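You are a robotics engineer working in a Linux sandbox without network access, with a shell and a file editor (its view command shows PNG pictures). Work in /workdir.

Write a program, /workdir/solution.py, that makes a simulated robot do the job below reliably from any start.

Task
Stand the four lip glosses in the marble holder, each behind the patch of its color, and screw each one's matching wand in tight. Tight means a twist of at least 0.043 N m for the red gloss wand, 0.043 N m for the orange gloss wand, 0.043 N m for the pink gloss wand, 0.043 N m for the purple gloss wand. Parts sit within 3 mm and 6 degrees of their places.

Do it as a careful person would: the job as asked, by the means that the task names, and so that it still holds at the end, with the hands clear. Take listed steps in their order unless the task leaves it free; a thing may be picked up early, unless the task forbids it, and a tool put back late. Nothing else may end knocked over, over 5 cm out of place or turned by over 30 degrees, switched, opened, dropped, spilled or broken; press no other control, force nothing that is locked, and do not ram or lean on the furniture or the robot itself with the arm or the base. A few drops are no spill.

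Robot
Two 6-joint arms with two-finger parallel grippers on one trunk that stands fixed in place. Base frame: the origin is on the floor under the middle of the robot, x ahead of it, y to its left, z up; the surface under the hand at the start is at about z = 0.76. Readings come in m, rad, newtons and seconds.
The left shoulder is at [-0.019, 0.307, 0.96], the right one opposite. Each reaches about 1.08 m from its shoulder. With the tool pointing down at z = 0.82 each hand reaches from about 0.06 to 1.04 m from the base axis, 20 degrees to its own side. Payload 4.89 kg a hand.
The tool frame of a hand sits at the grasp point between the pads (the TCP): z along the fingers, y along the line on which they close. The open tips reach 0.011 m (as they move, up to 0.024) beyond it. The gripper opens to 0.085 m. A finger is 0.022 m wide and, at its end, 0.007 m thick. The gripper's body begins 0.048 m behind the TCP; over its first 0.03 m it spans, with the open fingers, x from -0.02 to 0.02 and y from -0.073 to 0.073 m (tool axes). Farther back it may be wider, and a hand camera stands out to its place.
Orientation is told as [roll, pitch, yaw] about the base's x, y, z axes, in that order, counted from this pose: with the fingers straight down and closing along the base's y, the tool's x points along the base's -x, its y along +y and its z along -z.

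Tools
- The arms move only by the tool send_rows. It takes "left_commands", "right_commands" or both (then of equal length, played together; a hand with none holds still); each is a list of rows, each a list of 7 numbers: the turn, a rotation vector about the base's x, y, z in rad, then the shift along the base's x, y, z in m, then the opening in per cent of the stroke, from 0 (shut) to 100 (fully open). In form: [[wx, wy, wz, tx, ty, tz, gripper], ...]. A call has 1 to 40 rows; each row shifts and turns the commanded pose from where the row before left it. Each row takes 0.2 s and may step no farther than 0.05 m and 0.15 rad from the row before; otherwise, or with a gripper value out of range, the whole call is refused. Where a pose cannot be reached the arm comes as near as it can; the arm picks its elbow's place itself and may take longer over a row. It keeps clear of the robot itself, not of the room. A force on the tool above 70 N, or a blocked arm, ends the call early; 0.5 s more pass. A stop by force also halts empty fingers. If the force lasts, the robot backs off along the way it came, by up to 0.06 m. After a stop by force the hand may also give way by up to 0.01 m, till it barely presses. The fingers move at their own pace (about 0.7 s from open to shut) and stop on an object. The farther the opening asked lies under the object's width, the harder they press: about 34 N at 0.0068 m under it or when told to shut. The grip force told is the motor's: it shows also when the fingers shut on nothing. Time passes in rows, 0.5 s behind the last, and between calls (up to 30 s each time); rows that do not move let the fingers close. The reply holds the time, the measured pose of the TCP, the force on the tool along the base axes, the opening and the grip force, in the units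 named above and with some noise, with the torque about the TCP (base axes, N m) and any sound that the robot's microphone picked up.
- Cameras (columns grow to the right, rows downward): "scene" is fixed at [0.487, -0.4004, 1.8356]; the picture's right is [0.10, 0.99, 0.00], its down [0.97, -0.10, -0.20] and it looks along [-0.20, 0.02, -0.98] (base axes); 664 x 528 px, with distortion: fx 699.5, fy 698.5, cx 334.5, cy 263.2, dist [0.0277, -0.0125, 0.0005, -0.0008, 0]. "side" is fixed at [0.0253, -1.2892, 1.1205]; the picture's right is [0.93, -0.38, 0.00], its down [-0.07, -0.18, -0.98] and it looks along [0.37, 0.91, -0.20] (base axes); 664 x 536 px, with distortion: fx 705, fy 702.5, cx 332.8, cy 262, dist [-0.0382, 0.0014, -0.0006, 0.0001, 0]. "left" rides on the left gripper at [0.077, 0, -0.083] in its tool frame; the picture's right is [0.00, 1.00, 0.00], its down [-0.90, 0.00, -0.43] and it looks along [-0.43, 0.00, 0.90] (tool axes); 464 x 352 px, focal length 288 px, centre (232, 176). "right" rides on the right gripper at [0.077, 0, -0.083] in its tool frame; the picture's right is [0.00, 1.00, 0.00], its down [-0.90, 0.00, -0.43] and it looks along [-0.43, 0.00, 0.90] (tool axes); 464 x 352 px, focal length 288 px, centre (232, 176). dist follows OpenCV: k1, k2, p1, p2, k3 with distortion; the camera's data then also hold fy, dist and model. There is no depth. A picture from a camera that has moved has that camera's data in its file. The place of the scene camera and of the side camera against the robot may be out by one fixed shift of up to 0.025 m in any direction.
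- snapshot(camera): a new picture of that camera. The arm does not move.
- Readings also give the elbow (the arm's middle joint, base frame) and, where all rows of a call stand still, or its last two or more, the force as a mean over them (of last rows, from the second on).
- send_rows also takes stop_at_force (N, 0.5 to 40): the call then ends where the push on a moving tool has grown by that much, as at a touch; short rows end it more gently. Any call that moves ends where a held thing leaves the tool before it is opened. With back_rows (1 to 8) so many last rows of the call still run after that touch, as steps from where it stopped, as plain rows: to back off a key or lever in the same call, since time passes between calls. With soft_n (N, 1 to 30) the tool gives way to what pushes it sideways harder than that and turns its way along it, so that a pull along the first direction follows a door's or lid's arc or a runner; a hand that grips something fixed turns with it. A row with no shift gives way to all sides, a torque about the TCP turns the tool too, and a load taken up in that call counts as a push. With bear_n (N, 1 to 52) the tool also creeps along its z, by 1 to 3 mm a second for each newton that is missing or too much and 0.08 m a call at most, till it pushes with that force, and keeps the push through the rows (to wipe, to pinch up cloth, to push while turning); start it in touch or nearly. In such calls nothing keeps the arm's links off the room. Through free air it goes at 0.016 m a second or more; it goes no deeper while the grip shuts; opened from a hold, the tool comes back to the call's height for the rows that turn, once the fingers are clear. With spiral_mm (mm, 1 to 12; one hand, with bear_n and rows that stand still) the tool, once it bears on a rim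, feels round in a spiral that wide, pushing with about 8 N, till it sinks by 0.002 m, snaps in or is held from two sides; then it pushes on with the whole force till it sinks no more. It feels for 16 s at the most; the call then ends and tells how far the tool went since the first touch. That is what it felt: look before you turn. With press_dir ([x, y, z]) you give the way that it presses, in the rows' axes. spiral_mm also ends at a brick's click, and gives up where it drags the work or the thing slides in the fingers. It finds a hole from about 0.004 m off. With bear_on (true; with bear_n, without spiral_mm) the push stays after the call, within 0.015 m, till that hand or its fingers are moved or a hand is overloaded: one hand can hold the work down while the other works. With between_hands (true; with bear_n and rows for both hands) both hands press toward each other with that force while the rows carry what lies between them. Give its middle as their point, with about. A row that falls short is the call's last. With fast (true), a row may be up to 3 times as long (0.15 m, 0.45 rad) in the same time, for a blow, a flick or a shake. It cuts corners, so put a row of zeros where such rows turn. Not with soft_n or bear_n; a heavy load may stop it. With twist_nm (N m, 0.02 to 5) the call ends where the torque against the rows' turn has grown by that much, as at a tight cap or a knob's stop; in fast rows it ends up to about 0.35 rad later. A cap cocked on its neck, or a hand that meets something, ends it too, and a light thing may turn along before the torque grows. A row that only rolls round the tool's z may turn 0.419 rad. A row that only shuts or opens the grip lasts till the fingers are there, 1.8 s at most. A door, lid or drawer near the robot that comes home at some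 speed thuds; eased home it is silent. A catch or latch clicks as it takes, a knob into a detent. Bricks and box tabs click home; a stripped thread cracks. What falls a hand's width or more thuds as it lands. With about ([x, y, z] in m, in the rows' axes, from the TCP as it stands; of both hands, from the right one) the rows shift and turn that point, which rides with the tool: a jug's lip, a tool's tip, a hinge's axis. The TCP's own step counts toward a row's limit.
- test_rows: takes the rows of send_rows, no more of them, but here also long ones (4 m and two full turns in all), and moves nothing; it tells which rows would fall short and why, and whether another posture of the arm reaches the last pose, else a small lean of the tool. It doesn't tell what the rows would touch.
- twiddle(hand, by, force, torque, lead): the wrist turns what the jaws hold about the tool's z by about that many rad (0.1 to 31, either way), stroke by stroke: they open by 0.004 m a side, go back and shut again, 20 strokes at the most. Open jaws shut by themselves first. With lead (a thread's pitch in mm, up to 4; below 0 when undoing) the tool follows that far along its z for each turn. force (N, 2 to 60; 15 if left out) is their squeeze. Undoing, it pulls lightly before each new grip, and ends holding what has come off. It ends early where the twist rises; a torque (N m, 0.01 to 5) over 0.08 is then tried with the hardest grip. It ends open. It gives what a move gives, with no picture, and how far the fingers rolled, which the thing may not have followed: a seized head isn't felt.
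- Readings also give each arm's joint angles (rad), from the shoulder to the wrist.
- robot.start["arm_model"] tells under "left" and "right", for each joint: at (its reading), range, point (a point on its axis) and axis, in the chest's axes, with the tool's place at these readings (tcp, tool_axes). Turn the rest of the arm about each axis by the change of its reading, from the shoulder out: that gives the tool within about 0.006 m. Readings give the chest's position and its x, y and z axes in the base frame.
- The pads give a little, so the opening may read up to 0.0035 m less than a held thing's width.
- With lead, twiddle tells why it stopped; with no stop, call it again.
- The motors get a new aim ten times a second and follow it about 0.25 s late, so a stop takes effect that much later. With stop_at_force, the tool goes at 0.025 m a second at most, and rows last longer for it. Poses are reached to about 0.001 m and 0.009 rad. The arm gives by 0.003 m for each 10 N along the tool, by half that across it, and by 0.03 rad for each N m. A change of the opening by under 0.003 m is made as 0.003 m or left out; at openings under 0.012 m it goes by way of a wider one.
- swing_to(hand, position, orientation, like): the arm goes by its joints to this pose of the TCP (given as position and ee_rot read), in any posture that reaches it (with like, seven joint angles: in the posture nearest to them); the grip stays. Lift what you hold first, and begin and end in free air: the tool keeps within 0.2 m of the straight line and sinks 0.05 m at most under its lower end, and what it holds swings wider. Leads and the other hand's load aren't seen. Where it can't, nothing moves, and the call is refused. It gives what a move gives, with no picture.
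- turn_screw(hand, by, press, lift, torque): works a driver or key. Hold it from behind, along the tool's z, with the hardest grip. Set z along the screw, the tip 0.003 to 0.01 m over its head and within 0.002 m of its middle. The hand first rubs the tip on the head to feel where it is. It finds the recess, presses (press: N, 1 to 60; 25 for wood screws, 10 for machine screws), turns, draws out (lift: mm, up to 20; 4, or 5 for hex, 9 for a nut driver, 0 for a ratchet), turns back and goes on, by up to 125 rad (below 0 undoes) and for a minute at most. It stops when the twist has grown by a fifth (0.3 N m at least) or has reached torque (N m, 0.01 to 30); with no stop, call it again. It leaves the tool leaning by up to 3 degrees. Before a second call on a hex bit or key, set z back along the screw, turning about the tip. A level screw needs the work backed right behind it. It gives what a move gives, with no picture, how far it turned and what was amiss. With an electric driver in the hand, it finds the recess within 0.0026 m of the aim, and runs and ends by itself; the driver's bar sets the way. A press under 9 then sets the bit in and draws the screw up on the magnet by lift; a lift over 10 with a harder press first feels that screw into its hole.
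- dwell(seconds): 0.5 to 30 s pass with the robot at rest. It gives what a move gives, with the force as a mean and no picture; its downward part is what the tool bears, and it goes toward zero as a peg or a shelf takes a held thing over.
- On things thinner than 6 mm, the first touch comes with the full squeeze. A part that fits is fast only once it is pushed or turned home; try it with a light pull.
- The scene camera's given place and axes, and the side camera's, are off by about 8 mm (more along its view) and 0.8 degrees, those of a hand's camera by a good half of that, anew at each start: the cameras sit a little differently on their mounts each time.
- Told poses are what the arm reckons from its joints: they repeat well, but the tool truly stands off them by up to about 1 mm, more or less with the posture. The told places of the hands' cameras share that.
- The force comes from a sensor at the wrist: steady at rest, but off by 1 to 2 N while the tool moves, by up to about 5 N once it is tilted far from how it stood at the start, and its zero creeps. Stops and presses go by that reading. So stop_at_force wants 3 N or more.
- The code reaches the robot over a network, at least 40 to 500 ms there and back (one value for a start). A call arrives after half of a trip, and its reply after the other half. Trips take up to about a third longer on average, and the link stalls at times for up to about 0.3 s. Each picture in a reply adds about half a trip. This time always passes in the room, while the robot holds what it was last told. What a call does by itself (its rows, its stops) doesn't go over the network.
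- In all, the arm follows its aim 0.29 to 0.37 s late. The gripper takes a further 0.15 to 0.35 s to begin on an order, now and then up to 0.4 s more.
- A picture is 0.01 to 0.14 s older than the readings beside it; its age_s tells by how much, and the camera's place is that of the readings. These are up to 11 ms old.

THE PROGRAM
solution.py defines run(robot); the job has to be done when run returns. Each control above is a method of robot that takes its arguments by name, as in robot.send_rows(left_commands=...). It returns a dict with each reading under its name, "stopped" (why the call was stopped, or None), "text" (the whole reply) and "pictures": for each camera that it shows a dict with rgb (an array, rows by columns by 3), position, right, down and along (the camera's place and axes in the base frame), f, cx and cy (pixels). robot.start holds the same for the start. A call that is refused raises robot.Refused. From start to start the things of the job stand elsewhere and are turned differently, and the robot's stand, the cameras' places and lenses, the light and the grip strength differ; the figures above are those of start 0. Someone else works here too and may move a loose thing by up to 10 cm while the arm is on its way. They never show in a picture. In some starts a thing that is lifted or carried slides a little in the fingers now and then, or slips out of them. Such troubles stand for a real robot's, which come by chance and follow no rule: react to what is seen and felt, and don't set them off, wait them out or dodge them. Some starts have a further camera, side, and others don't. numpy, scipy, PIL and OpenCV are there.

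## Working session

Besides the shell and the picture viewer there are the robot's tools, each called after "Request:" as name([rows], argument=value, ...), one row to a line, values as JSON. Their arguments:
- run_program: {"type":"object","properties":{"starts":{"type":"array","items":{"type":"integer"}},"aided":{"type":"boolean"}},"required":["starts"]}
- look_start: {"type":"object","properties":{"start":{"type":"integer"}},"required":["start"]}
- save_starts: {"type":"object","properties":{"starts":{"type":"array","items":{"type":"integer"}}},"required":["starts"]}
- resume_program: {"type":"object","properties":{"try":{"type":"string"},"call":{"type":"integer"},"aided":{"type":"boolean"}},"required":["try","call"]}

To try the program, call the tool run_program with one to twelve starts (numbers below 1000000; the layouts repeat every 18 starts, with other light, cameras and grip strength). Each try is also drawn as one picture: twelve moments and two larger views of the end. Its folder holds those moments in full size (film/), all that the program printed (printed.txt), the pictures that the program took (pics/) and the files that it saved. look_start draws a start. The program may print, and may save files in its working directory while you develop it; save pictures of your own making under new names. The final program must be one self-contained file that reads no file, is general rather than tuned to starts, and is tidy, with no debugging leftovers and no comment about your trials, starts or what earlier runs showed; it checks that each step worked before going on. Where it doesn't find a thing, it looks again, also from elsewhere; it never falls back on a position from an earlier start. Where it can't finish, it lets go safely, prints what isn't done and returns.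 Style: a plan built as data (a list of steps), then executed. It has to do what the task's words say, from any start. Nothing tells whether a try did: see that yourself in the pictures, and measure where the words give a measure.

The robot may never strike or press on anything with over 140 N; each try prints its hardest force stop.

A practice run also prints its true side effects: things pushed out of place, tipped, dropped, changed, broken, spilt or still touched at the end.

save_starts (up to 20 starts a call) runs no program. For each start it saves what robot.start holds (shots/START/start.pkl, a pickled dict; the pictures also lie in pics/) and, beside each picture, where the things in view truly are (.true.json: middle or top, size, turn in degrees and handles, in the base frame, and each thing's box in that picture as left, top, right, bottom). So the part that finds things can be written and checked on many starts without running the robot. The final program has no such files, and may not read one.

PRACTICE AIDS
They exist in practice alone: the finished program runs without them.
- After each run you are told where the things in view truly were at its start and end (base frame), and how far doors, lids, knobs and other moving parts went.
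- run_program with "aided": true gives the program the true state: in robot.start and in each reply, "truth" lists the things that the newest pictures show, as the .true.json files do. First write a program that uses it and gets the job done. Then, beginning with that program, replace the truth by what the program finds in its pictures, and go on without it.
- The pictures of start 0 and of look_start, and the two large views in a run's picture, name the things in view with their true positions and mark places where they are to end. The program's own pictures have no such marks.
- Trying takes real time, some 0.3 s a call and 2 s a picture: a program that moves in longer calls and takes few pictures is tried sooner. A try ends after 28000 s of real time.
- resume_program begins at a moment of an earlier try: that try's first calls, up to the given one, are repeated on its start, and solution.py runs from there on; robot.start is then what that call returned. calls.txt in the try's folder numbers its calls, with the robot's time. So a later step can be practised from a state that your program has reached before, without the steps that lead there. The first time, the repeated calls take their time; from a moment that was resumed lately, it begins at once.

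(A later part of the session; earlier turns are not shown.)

View /workdir/dev/m0.png

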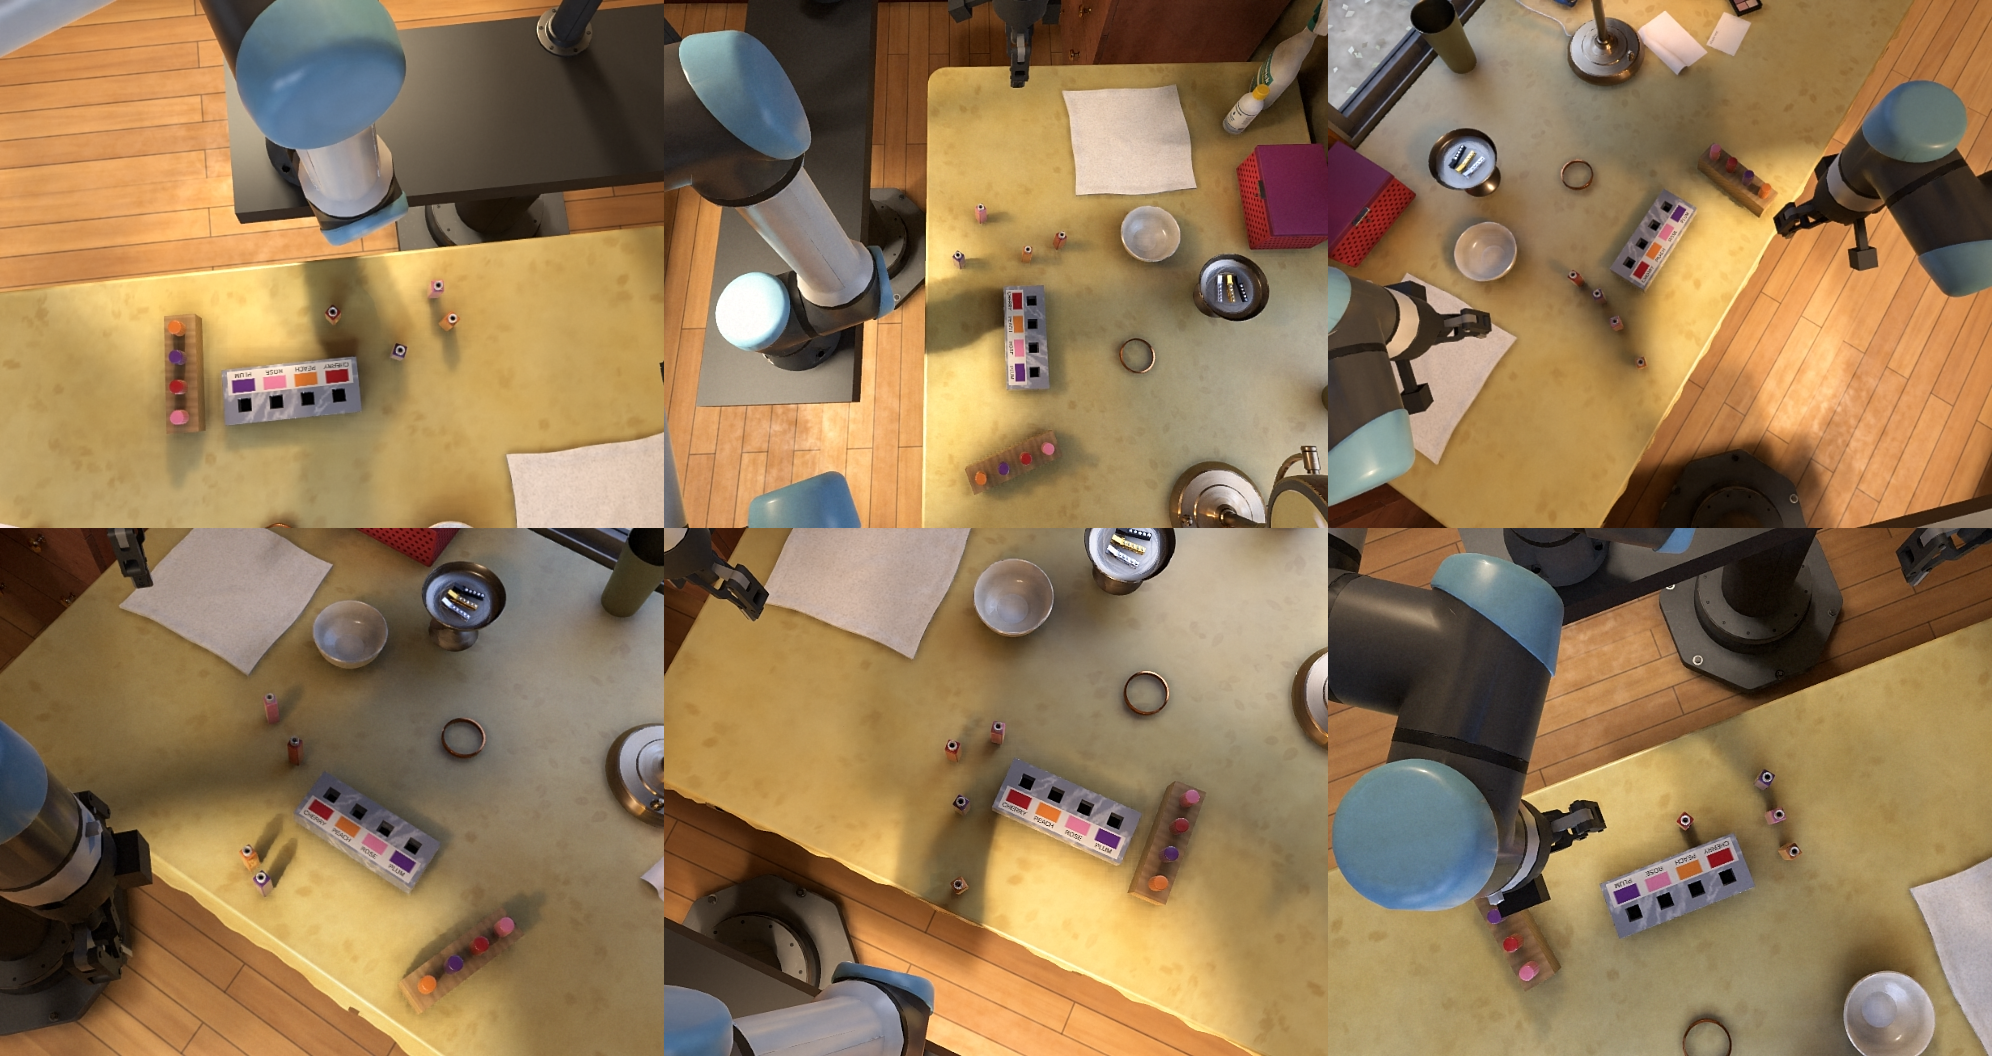

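View /workdir/dev/m1.png

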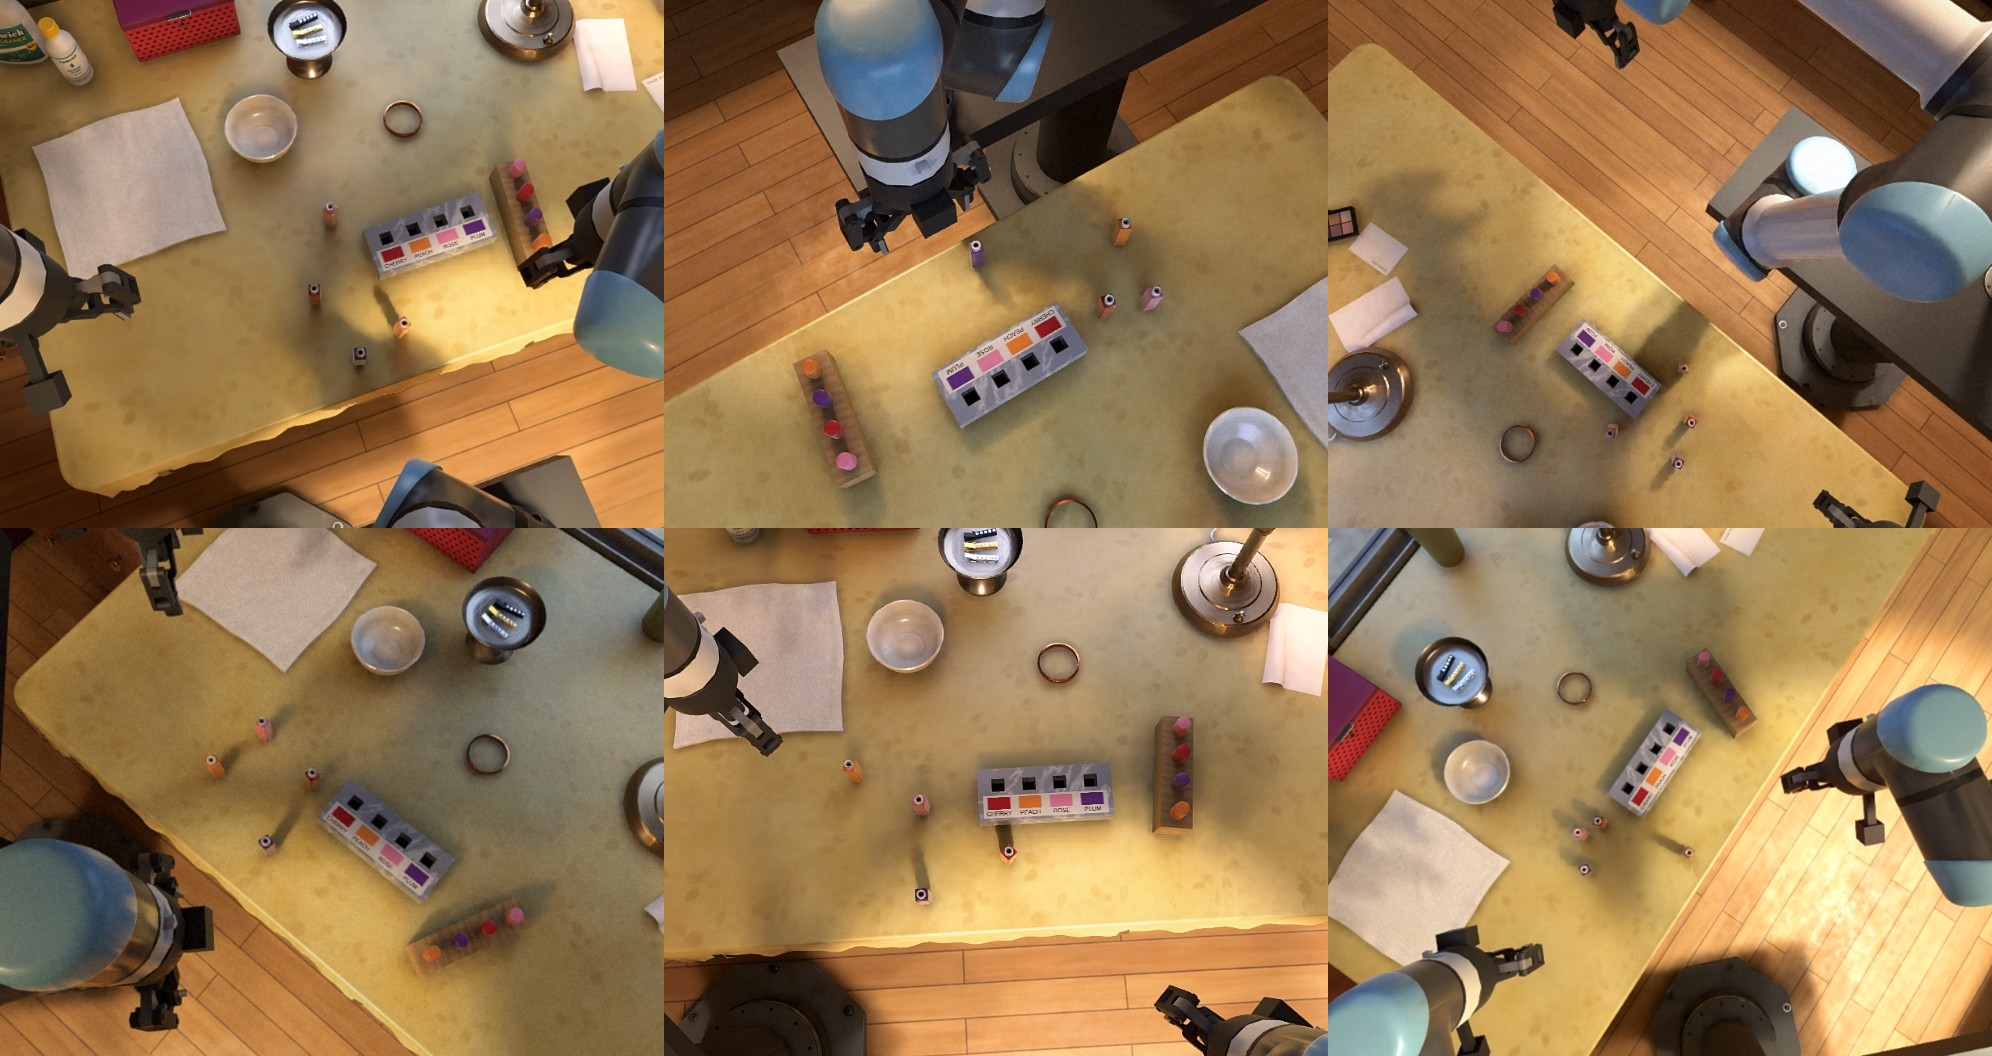

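View /workdir/dev/m2.png

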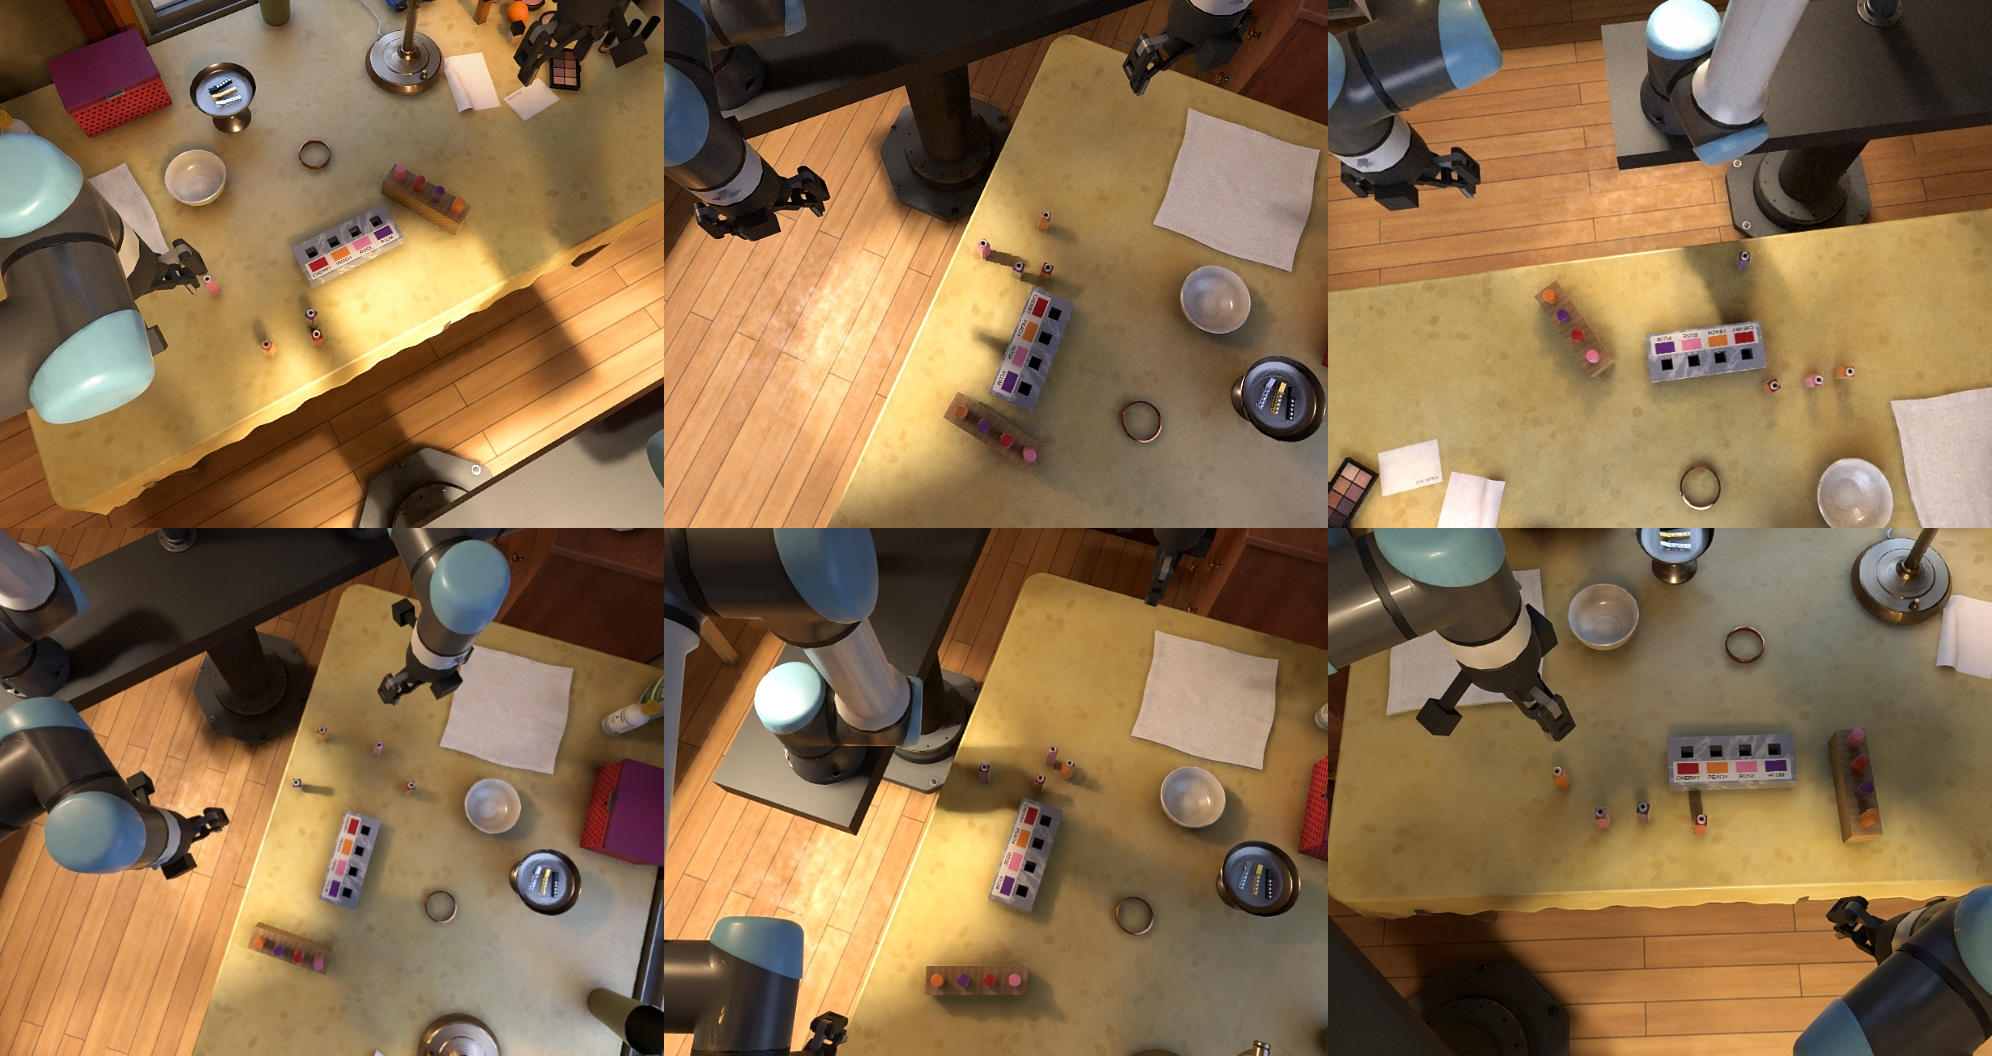

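Request:
look_start(start=4)

```text
t: 0.0
left_position: [0.5598, -0.0274, 1.0505]
left_ee_rot: [0.0, 0.0, 0.0]
left_ft_force: [0.0, 0.0, 0.0]
left_wrist_torque: [0.0, 0.0, 0.0]
left_finger_gap: 0.085
left_grasp_force: 0.2
left_joint angles: [0.529, 0.41, 0.0, 1.307, 1.717, 1.571, 0.529]
left_elbow: [0.203, 0.328, 1.35]
right_position: [0.287, -0.7635, 1.0186]
right_ee_rot: [0.002, 0.0, 0.002]
right_ft_force: [0.0, 0.0, 0.0]
right_wrist_torque: [0.0, 0.0, 0.0]
right_finger_gap: 0.085
right_grasp_force: 0.0
right_joint angles: [-1.318, -0.201, 0.0, 2.072, 1.868, 1.571, -1.319]
right_elbow: [0.0449, -0.336, 1.376]
chest position: [-0.0003, -0.0001, 0.9599]
chest axes: [[1.0, -0.0002, 0.0], [0.0002, 1.0, 0.0], [0.0, 0.0, 1.0]]
pictures: runs/002_start4/pics/000_scene.png, runs/002_start4/pics/000_right.png, runs/002_start4/pics/000_left.png, runs/002_start4/pics/000_side.png
```

```bash
cd /workdir && python3 -c "
import pickle,json,numpy as np,cv2
s=pickle.load(open('shots/0/start.pkl','rb'))
im=s['pictures']['side']['rgb'][290:490,240:530,::-1]
cv2.imwrite('dev/z.png',cv2.resize(im,None,fx=5,fy=5,interpolation=cv2.INTER_CUBIC))
ims=[]
for i in [2,3,5,6,7,10]:
    s=pickle.load(open(f'shots/{i}/start.pkl','rb'))
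    ims.append(cv2.resize(s['pictures']['right']['rgb'][:,:,::-1],None,fx=1.4,fy=1.4))
cv2.imwrite('dev/m0.png',np.vstack([np.hstack(ims[:3]),np.hstack(ims[3:])]))
"; cat shots/*/pics/*.true.json | python3 -c "
import sys,re
t=sys.stdin.read()
print(set(re.findall(r'\"name\": \"([^\"]*)\"',t)))
print(set(re.findall(r'\"([a-z_]*)\":',t)))
"
```

```text
{'mirror light knob', 'pink gloss wand', 'purple lip gloss', 'swatch card', 'gold hair clip arm', 'orange gloss wand', 'hair clip', 'wand block', 'face cloth', 'pink lip gloss', 'brush washing bowl', 'paper tissue', 'silver hair clip arm', 'red gloss wand', 'orange lip gloss', 'marble holder', 'purple gloss wand', 'red lip gloss', 'mirror head'}
{'moves', 'things', 'size', 'name', 'axis', 'lies_open', 'foot_top_z', 'own_corners', 'shut_open', 'pivot', 'tilt', 'yaw', 'time_s', 'now', 'centre', 'top_z', 'box', 'handles', 'corners'}
```

View /workdir/dev/z.png

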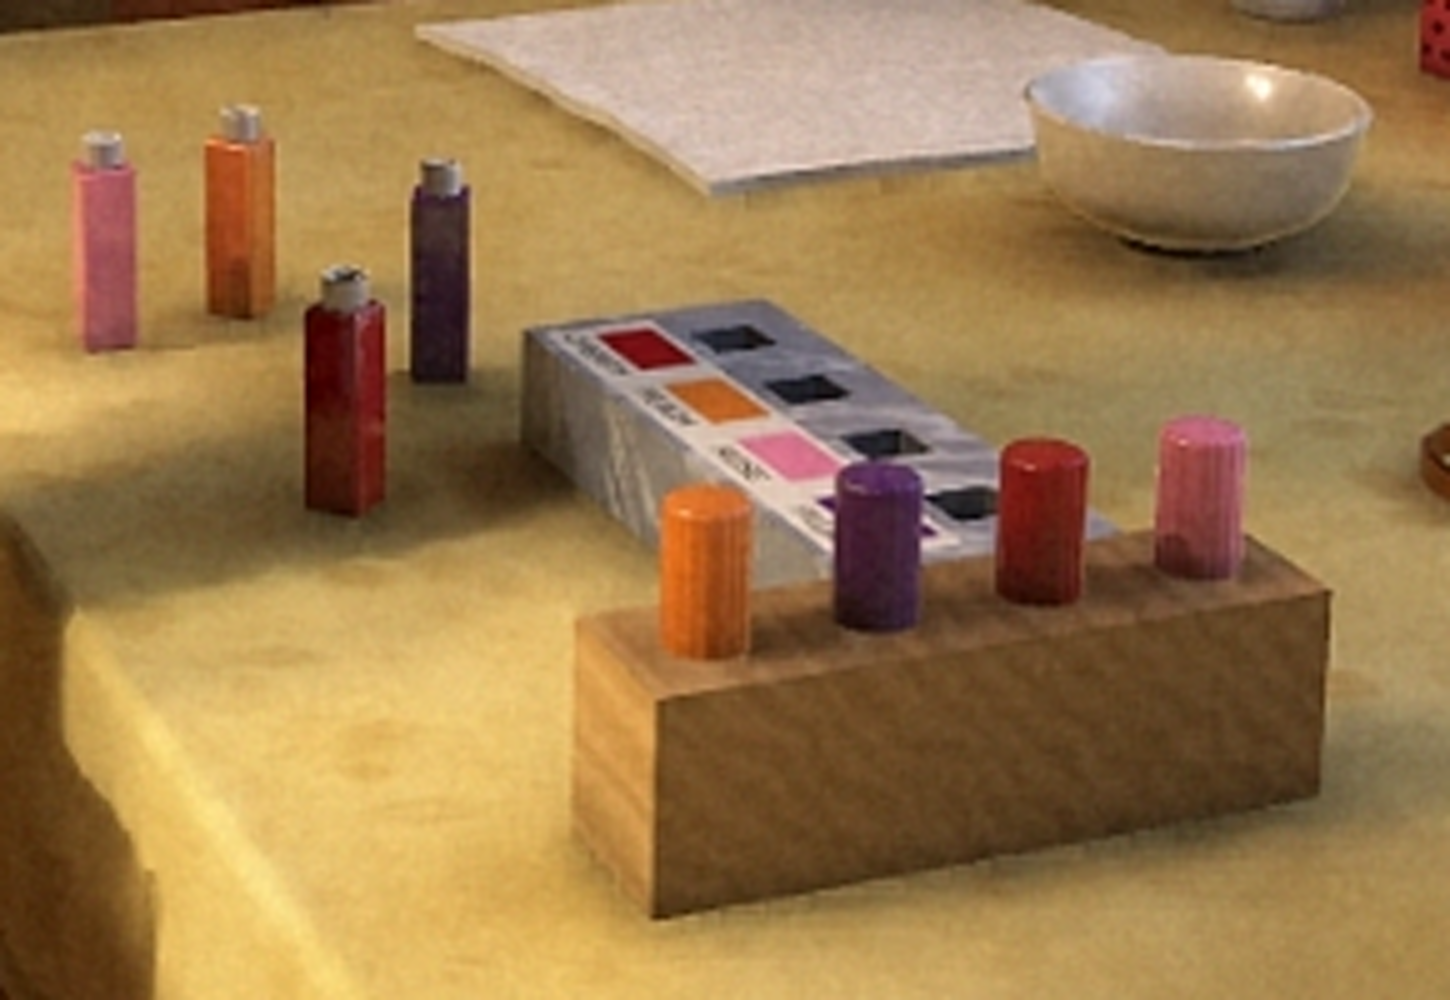

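View /workdir/dev/m0.png

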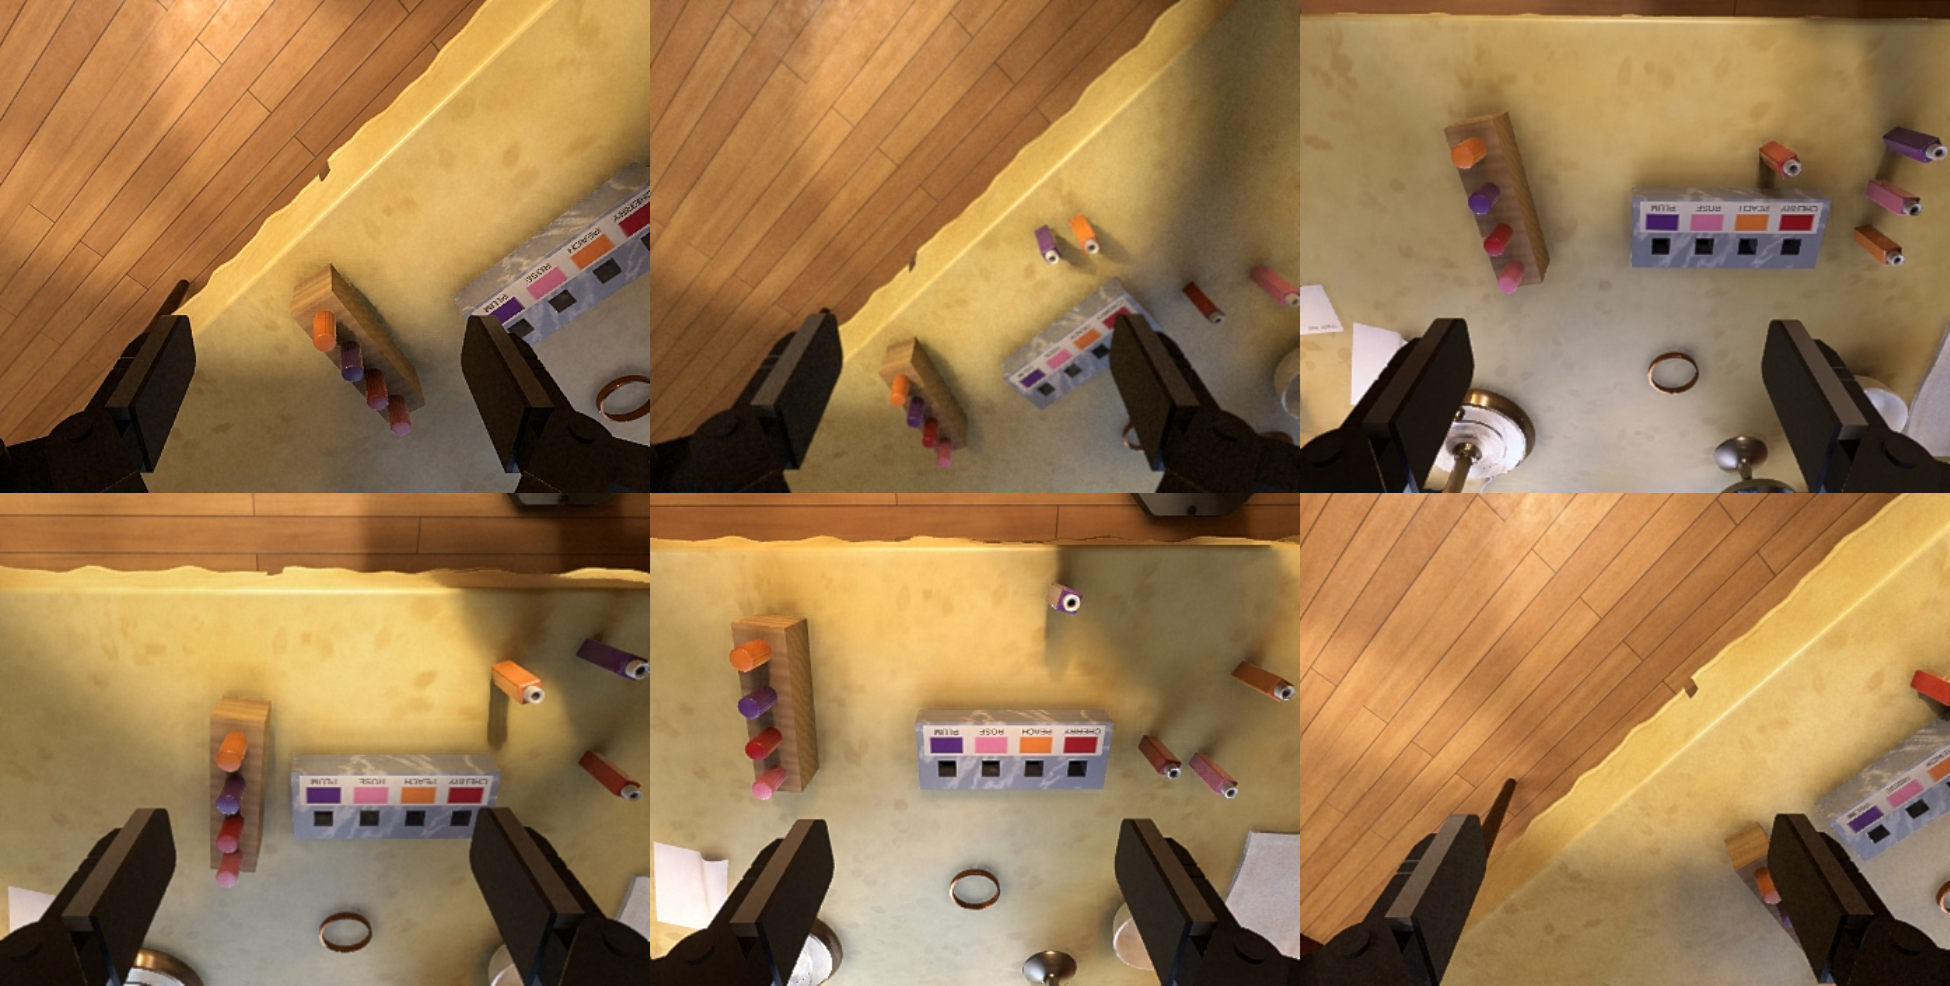

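```bash
cd /workdir && ls -R runs | head -30; python3 -c "
import cv2,numpy as np
a=cv2.imread('runs/002_start4/pics/000_scene.png');b=cv2.imread('runs/002_start4/pics/000_side.png')
cv2.imwrite('dev/z.png',cv2.resize(np.hstack([a,b[:528]]),None,fx=1.5,fy=1.5))
"; grep -h -o '{"name": "marble holder[^}]*}' shots/*/pics/*.true.json | sort | uniq -c
```

```text
runs:
002_start4

runs/002_start4:
pics

runs/002_start4/pics:
000_left.json
000_left.png
000_right.json
000_right.png
000_scene.json
000_scene.png
000_side.json
000_side.png
      1 {"name": "marble holder", "centre": [0.49, -0.49, 0.778], "size": [0.2, 0.08, 0.036], "yaw": -90.0, "tilt": 0, "foot_top_z": [0.76, 0.796], "box": [189, 155, 331, 212]}
      1 {"name": "marble holder", "centre": [0.49, -0.49, 0.778], "size": [0.2, 0.08, 0.036], "yaw": -90.0, "tilt": 0, "foot_top_z": [0.76, 0.796], "box": [267, 301, 424, 428]}
      1 {"name": "marble holder", "centre": [0.49, -0.49, 0.778], "size": [0.2, 0.08, 0.036], "yaw": -90.0, "tilt": 0, "foot_top_z": [0.76, 0.796], "box": [275, 310, 439, 402]}
      1 {"name": "marble holder", "centre": [0.49, -0.49, 0.778], "size": [0.2, 0.08, 0.036], "yaw": -90.0, "tilt": 0, "foot_top_z": [0.76, 0.796]}
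      1 {"name": "marble holder", "centre": [0.54, -0.49, 0.778], "size": [0.2, 0.08, 0.036], "yaw": -90.0, "tilt": 0, "foot_top_z": [0.76, 0.796], "box": [0, 109, 18, 166]}
      1 {"name": "marble holder", "centre": [0.54, -0.49, 0.778], "size": [0.2, 0.08, 0.036], "yaw": -90.0, "tilt": 0, "foot_top_z": [0.76, 0.796], "box": [129, 351, 255, 435]}
      1 {"name": "marble holder", "centre": [0.54, -0.49, 0.778], "size": [0.2, 0.08, 0.036], "yaw": -90.0, "tilt": 0, "foot_top_z": [0.76, 0.796], "box": [208, 187, 359, 247]}
      1 {"name": "marble holder", "centre": [0.54, -0.49, 0.778], "size": [0.2, 0.08, 0.036], "yaw": -90.0, "tilt": 0, "foot_top_z": [0.76, 0.796], "box": [328, 229, 478, 337]}
      1 {"name": "marble holder", "centre": [0.54, -0.49, 0.778], "size": [0.2, 0.08, 0.036], "yaw": -90.0, "tilt": 0, "foot_top_z": [0.76, 0.796], "box": [340, 253, 464, 309]}
      1 {"name": "marble holder", "centre": [0.54, -0.49, 0.778], "size": [0.2, 0.08, 0.036], "yaw": -90.0, "tilt": 0, "foot_top_z": [0.76, 0.796], "box": [362, 192, 498, 281]}
      1 {"name": "marble holder", "centre": [0.54, -0.49, 0.778], "size": [0.2, 0.08, 0.036], "yaw": -90.0, "tilt": 0, "foot_top_z": [0.76, 0.796], "box": [421, 374, 553, 462]}
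      1 {"name": "marble holder", "centre": [0.54, -0.49, 0.778], "size": [0.2, 0.08, 0.036], "yaw": -90.0, "tilt": 0, "foot_top_z": [0.76, 0.796]}
      1 {"name": "marble holder", "centre": [0.59, -0.44, 0.778], "size": [0.2, 0.08, 0.036], "yaw": -90.0, "tilt": 0, "foot_top_z": [0.76, 0.796], "box": [0, 199, 86, 250]}
      1 {"name": "marble holder", "centre": [0.59, -0.44, 0.778], "size": [0.2, 0.08, 0.036], "yaw": -90.0, "tilt": 0, "foot_top_z": [0.76, 0.796], "box": [236, 134, 380, 192]}
      1 {"name": "marble holder", "centre": [0.59, -0.44, 0.778], "size": [0.2, 0.08, 0.036], "yaw": -90.0, "tilt": 0, "foot_top_z": [0.76, 0.796], "box": [271, 304, 427, 411]}
      1 {"name": "marble holder", "centre": [0.59, -0.44, 0.778], "size": [0.2, 0.08, 0.036], "yaw": -90.0, "tilt": 0, "foot_top_z": [0.76, 0.796], "box": [327, 345, 420, 418]}
      1 {"name": "marble holder", "centre": [0.764, -0.07, 0.778], "size": [0.2, 0.08, 0.036], "yaw": -45.0, "tilt": 0, "foot_top_z": [0.76, 0.796], "box": [101, 171, 196, 278]}
      1 {"name": "marble holder", "centre": [0.764, -0.07, 0.778], "size": [0.2, 0.08, 0.036], "yaw": -45.0, "tilt": 0, "foot_top_z": [0.76, 0.796], "box": [102, 333, 246, 435]}
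      1 {"name": "marble holder", "centre": [0.764, -0.07, 0.778], "size": [0.2, 0.08, 0.036], "yaw": -45.0, "tilt": 0, "foot_top_z": [0.76, 0.796], "box": [339, 205, 469, 263]}
      1 {"name": "marble holder", "centre": [0.764, -0.07, 0.778], "size": [0.2, 0.08, 0.036], "yaw": -45.0, "tilt": 0, "foot_top_z": [0.76, 0.796], "box": [365, 162, 464, 272]}
      1 {"name": "marble holder", "centre": [0.764, -0.071, 0.778], "size": [0.2, 0.08, 0.036], "yaw": -45.0, "tilt": 0, "foot_top_z": [0.76, 0.796], "box": [260, 185, 381, 286]}
      1 {"name": "marble holder", "centre": [0.764, -0.071, 0.778], "size": [0.2, 0.08, 0.036], "yaw": -45.0, "tilt": 0, "foot_top_z": [0.76, 0.796], "box": [297, 328, 462, 430]}
      1 {"name": "marble holder", "centre": [0.764, -0.071, 0.778], "size": [0.2, 0.08, 0.036], "yaw": -45.0, "tilt": 0, "foot_top_z": [0.76, 0.796], "box": [317, 250, 455, 376]}
      1 {"name": "marble holder", "centre": [0.764, -0.071, 0.778], "size": [0.2, 0.08, 0.036], "yaw": -45.0, "tilt": 0, "foot_top_z": [0.76, 0.796], "box": [9, 197, 124, 303]}
      1 {"name": "marble holder", "centre": [0.764, -0.141, 0.778], "size": [0.2, 0.08, 0.036], "yaw": -45.0, "tilt": 0, "foot_top_z": [0.76, 0.796], "box": [0, 189, 115, 305]}
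      1 {"name": "marble holder", "centre": [0.764, -0.141, 0.778], "size": [0.2, 0.08, 0.036], "yaw": -45.0, "tilt": 0, "foot_top_z": [0.76, 0.796], "box": [313, 234, 451, 298]}
      1 {"name": "marble holder", "centre": [0.764, -0.141, 0.778], "size": [0.2, 0.08, 0.036], "yaw": -45.0, "tilt": 0, "foot_top_z": [0.76, 0.796], "box": [367, 155, 464, 263]}
      1 {"name": "marble holder", "centre": [0.764, -0.141, 0.778], "size": [0.2, 0.08, 0.036], "yaw": -45.0, "tilt": 0, "foot_top_z": [0.76, 0.796], "box": [372, 345, 481, 441]}
      1 {"name": "marble holder", "centre": [0.764, 0.0, 0.778], "size": [0.2, 0.08, 0.036], "yaw": -45.0, "tilt": 0, "foot_top_z": [0.76, 0.796], "box": [125, 326, 273, 413]}
      1 {"name": "marble holder", "centre": [0.764, 0.0, 0.778], "size": [0.2, 0.08, 0.036], "yaw": -45.0, "tilt": 0, "foot_top_z": [0.76, 0.796], "box": [24, 179, 151, 285]}
      1 {"name": "marble holder", "centre": [0.764, 0.0, 0.778], "size": [0.2, 0.08, 0.036], "yaw": -45.0, "tilt": 0, "foot_top_z": [0.76, 0.796], "box": [302, 146, 457, 256]}
      1 {"name": "marble holder", "centre": [0.764, 0.0, 0.778], "size": [0.2, 0.08, 0.036], "yaw": -45.0, "tilt": 0, "foot_top_z": [0.76, 0.796], "box": [318, 282, 381, 383]}
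      1 {"name": "marble holder", "centre": [0.764, 0.071, 0.778], "size": [0.2, 0.08, 0.036], "yaw": -45.0, "tilt": 0, "foot_top_z": [0.76, 0.796], "box": [0, 148, 73, 270]}
      1 {"name": "marble holder", "centre": [0.764, 0.071, 0.778], "size": [0.2, 0.08, 0.036], "yaw": -45.0, "tilt": 0, "foot_top_z": [0.76, 0.796], "box": [20, 220, 117, 314]}
      1 {"name": "marble holder", "centre": [0.764, 0.071, 0.778], "size": [0.2, 0.08, 0.036], "yaw": -45.0, "tilt": 0, "foot_top_z": [0.76, 0.796], "box": [279, 181, 373, 291]}
      1 {"name": "marble holder", "centre": [0.764, 0.071, 0.778], "size": [0.2, 0.08, 0.036], "yaw": -45.0, "tilt": 0, "foot_top_z": [0.76, 0.796], "box": [282, 189, 369, 293]}
      1 {"name": "marble holder", "centre": [0.764, 0.071, 0.778], "size": [0.2, 0.08, 0.036], "yaw": -45.0, "tilt": 0, "foot_top_z": [0.76, 0.796], "box": [320, 126, 464, 258]}
      1 {"name": "marble holder", "centre": [0.764, 0.071, 0.778], "size": [0.2, 0.08, 0.036], "yaw": -45.0, "tilt": 0, "foot_top_z": [0.76, 0.796], "box": [323, 115, 464, 248]}
      1 {"name": "marble holder", "centre": [0.764, 0.071, 0.778], "size": [0.2, 0.08, 0.036], "yaw": -45.0, "tilt": 0, "foot_top_z": [0.76, 0.796], "box": [357, 330, 466, 459]}
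      1 {"name": "marble holder", "centre": [0.764, 0.071, 0.778], "size": [0.2, 0.08, 0.036], "yaw": -45.0, "tilt": 0, "foot_top_z": [0.76, 0.796], "box": [382, 362, 476, 489]}
```

View /workdir/dev/z.png

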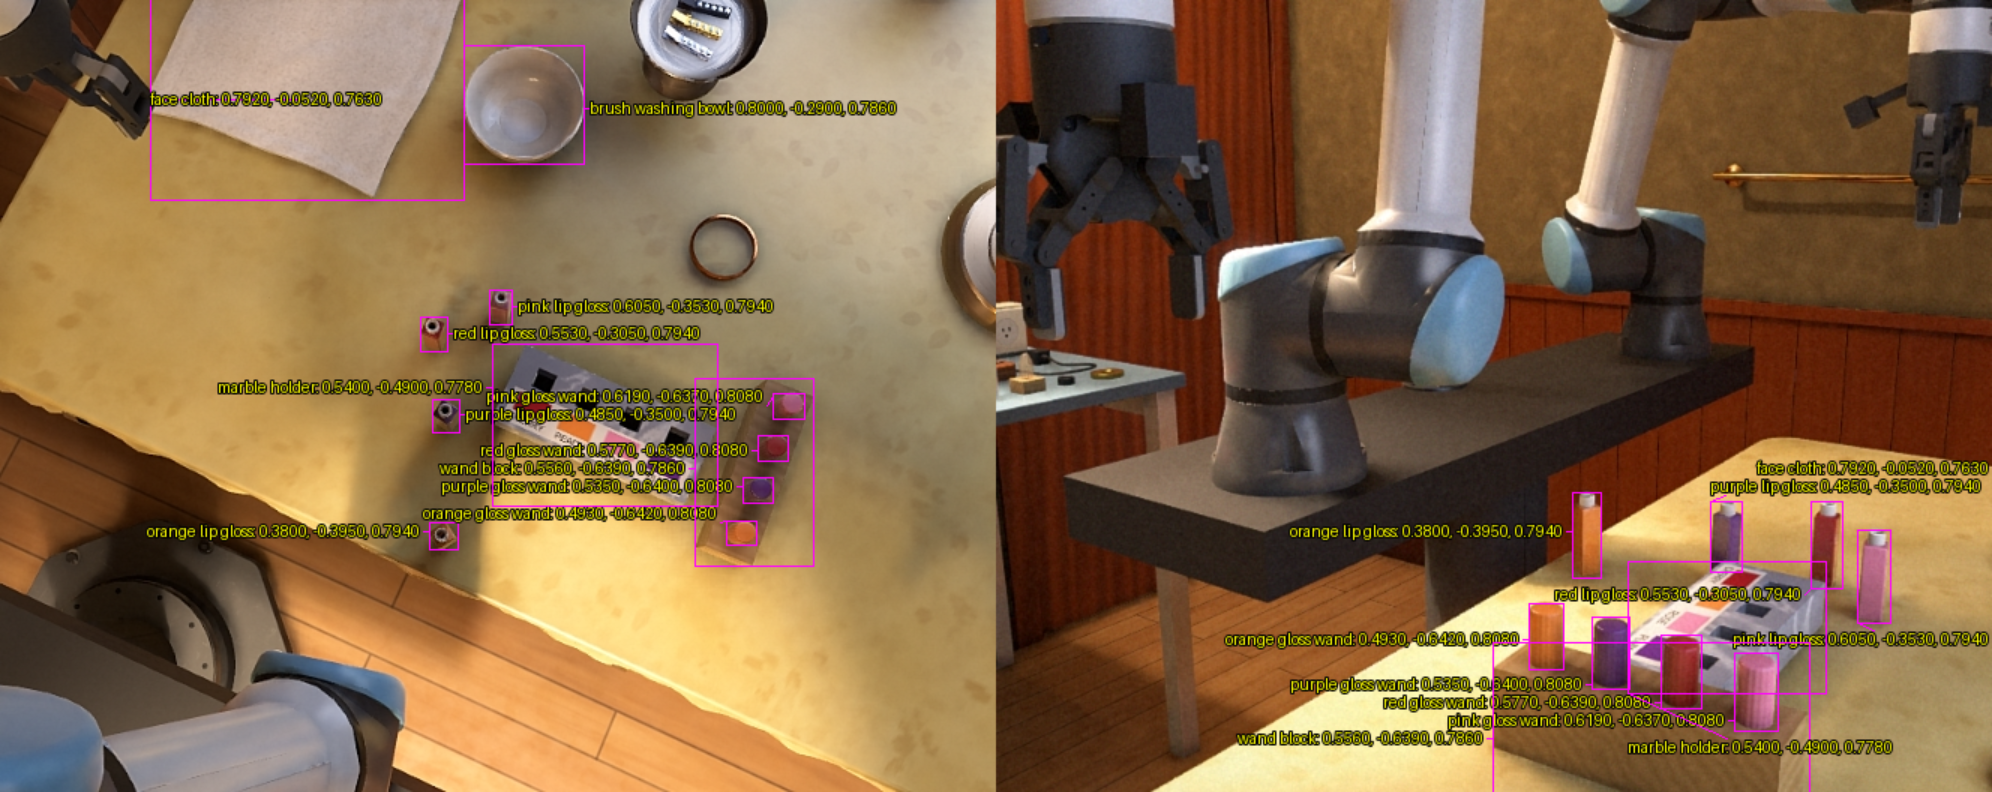

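```bash
cd /workdir && cat > dev/common.py <<'EOF'
import numpy as np, time
from scipy.spatial.transform import Rotation as Rot
R0=np.diag([-1.,1.,-1.])
def rz(a): return Rot.from_rotvec([0,0,a]).as_matrix()
class Arm:
    def __init__(s,robot,hand):
        s.robot=robot; s.hand=hand; s.r=robot.start; s.grip=100.
    @property
    def p(s): return np.array(s.r[s.hand+'_position'])
    @property
    def R(s): return Rot.from_euler('xyz',s.r[s.hand+'_ee_rot']).as_matrix()
    def rows(s,rows,**kw):
        s.r=s.robot.send_rows(**{s.hand+'_commands':[list(map(float,x)) for x in rows]},**kw)
        r=s.r;h=s.hand
        print('t',r['t'],'p',r[h+'_position'],'rot',r[h+'_ee_rot'],'F',r[h+'_ft_force'],'T',r[h+'_wrist_torque'],'gap',r[h+'_finger_gap'],r[h+'_grasp_force'],'stop',r['stopped'],list(r.get('pictures',{})))
        return s.r
    def go(s,p,yaw=None,R=None,step=0.04,grip=None,hold=0,**kw):
        if grip is not None: s.grip=grip
        if R is None: R=s.R if yaw is None else rz(yaw)
        d=np.array(p)-s.p; w=Rot.from_matrix(R@s.R.T).as_rotvec()
        n=max(1,int(np.ceil(max(np.linalg.norm(d)/step,np.linalg.norm(w)/0.14))))
        return s.rows([[*(w/n),*(d/n),s.grip]]*n+[[0]*6+[s.grip]]*hold,**kw)
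    def setgrip(s,g):
        s.grip=g
        return s.rows([[0]*6+[g]]*2)
def truth(r):
    return {t['name']:t for t in r['truth']} if isinstance(r['truth'],list) else r['truth']
EOF
cat dev/common.py > solution.py; cat >> solution.py <<'EOF'
def run(robot):
    print(robot.start['truth'])
    print([a for a in dir(robot) if not a.startswith('_')])
    T=truth(robot.start)
    a=Arm(robot,'right')
    H=np.array(T['marble holder']['centre'])
    r=a.go([H[0]+0.03,H[1],0.95],0); print(r['text']); print(r.keys())
    r=robot.snapshot(camera='right'); print(r['text']); print(r.keys())
    a.go([H[0]+0.03,H[1],0.87],0); robot.snapshot(camera='right')
    a.go([H[0]+0.06,H[1]+0.045,0.85],0); robot.snapshot(camera='right')
    a.go([H[0]+0.02,H[1],0.90],np.pi/2); robot.snapshot(camera='right')
    a.go([H[0]+0.02,H[1],0.90],0)
    a.go([H[0]+0.02,H[1],0.90],-np.pi/2); robot.snapshot(camera='right')
    for n in ['red lip gloss','pink lip gloss','orange lip gloss','purple lip gloss','red gloss wand']:
        c=np.array(T[n]['centre'])
        a.go([c[0],c[1],0.92],0); robot.snapshot(camera='right')
        a.go([c[0],c[1],0.875],0); robot.snapshot(camera='right')
    robot.snapshot(camera='side')
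EOF
```

```text
(no output)
```

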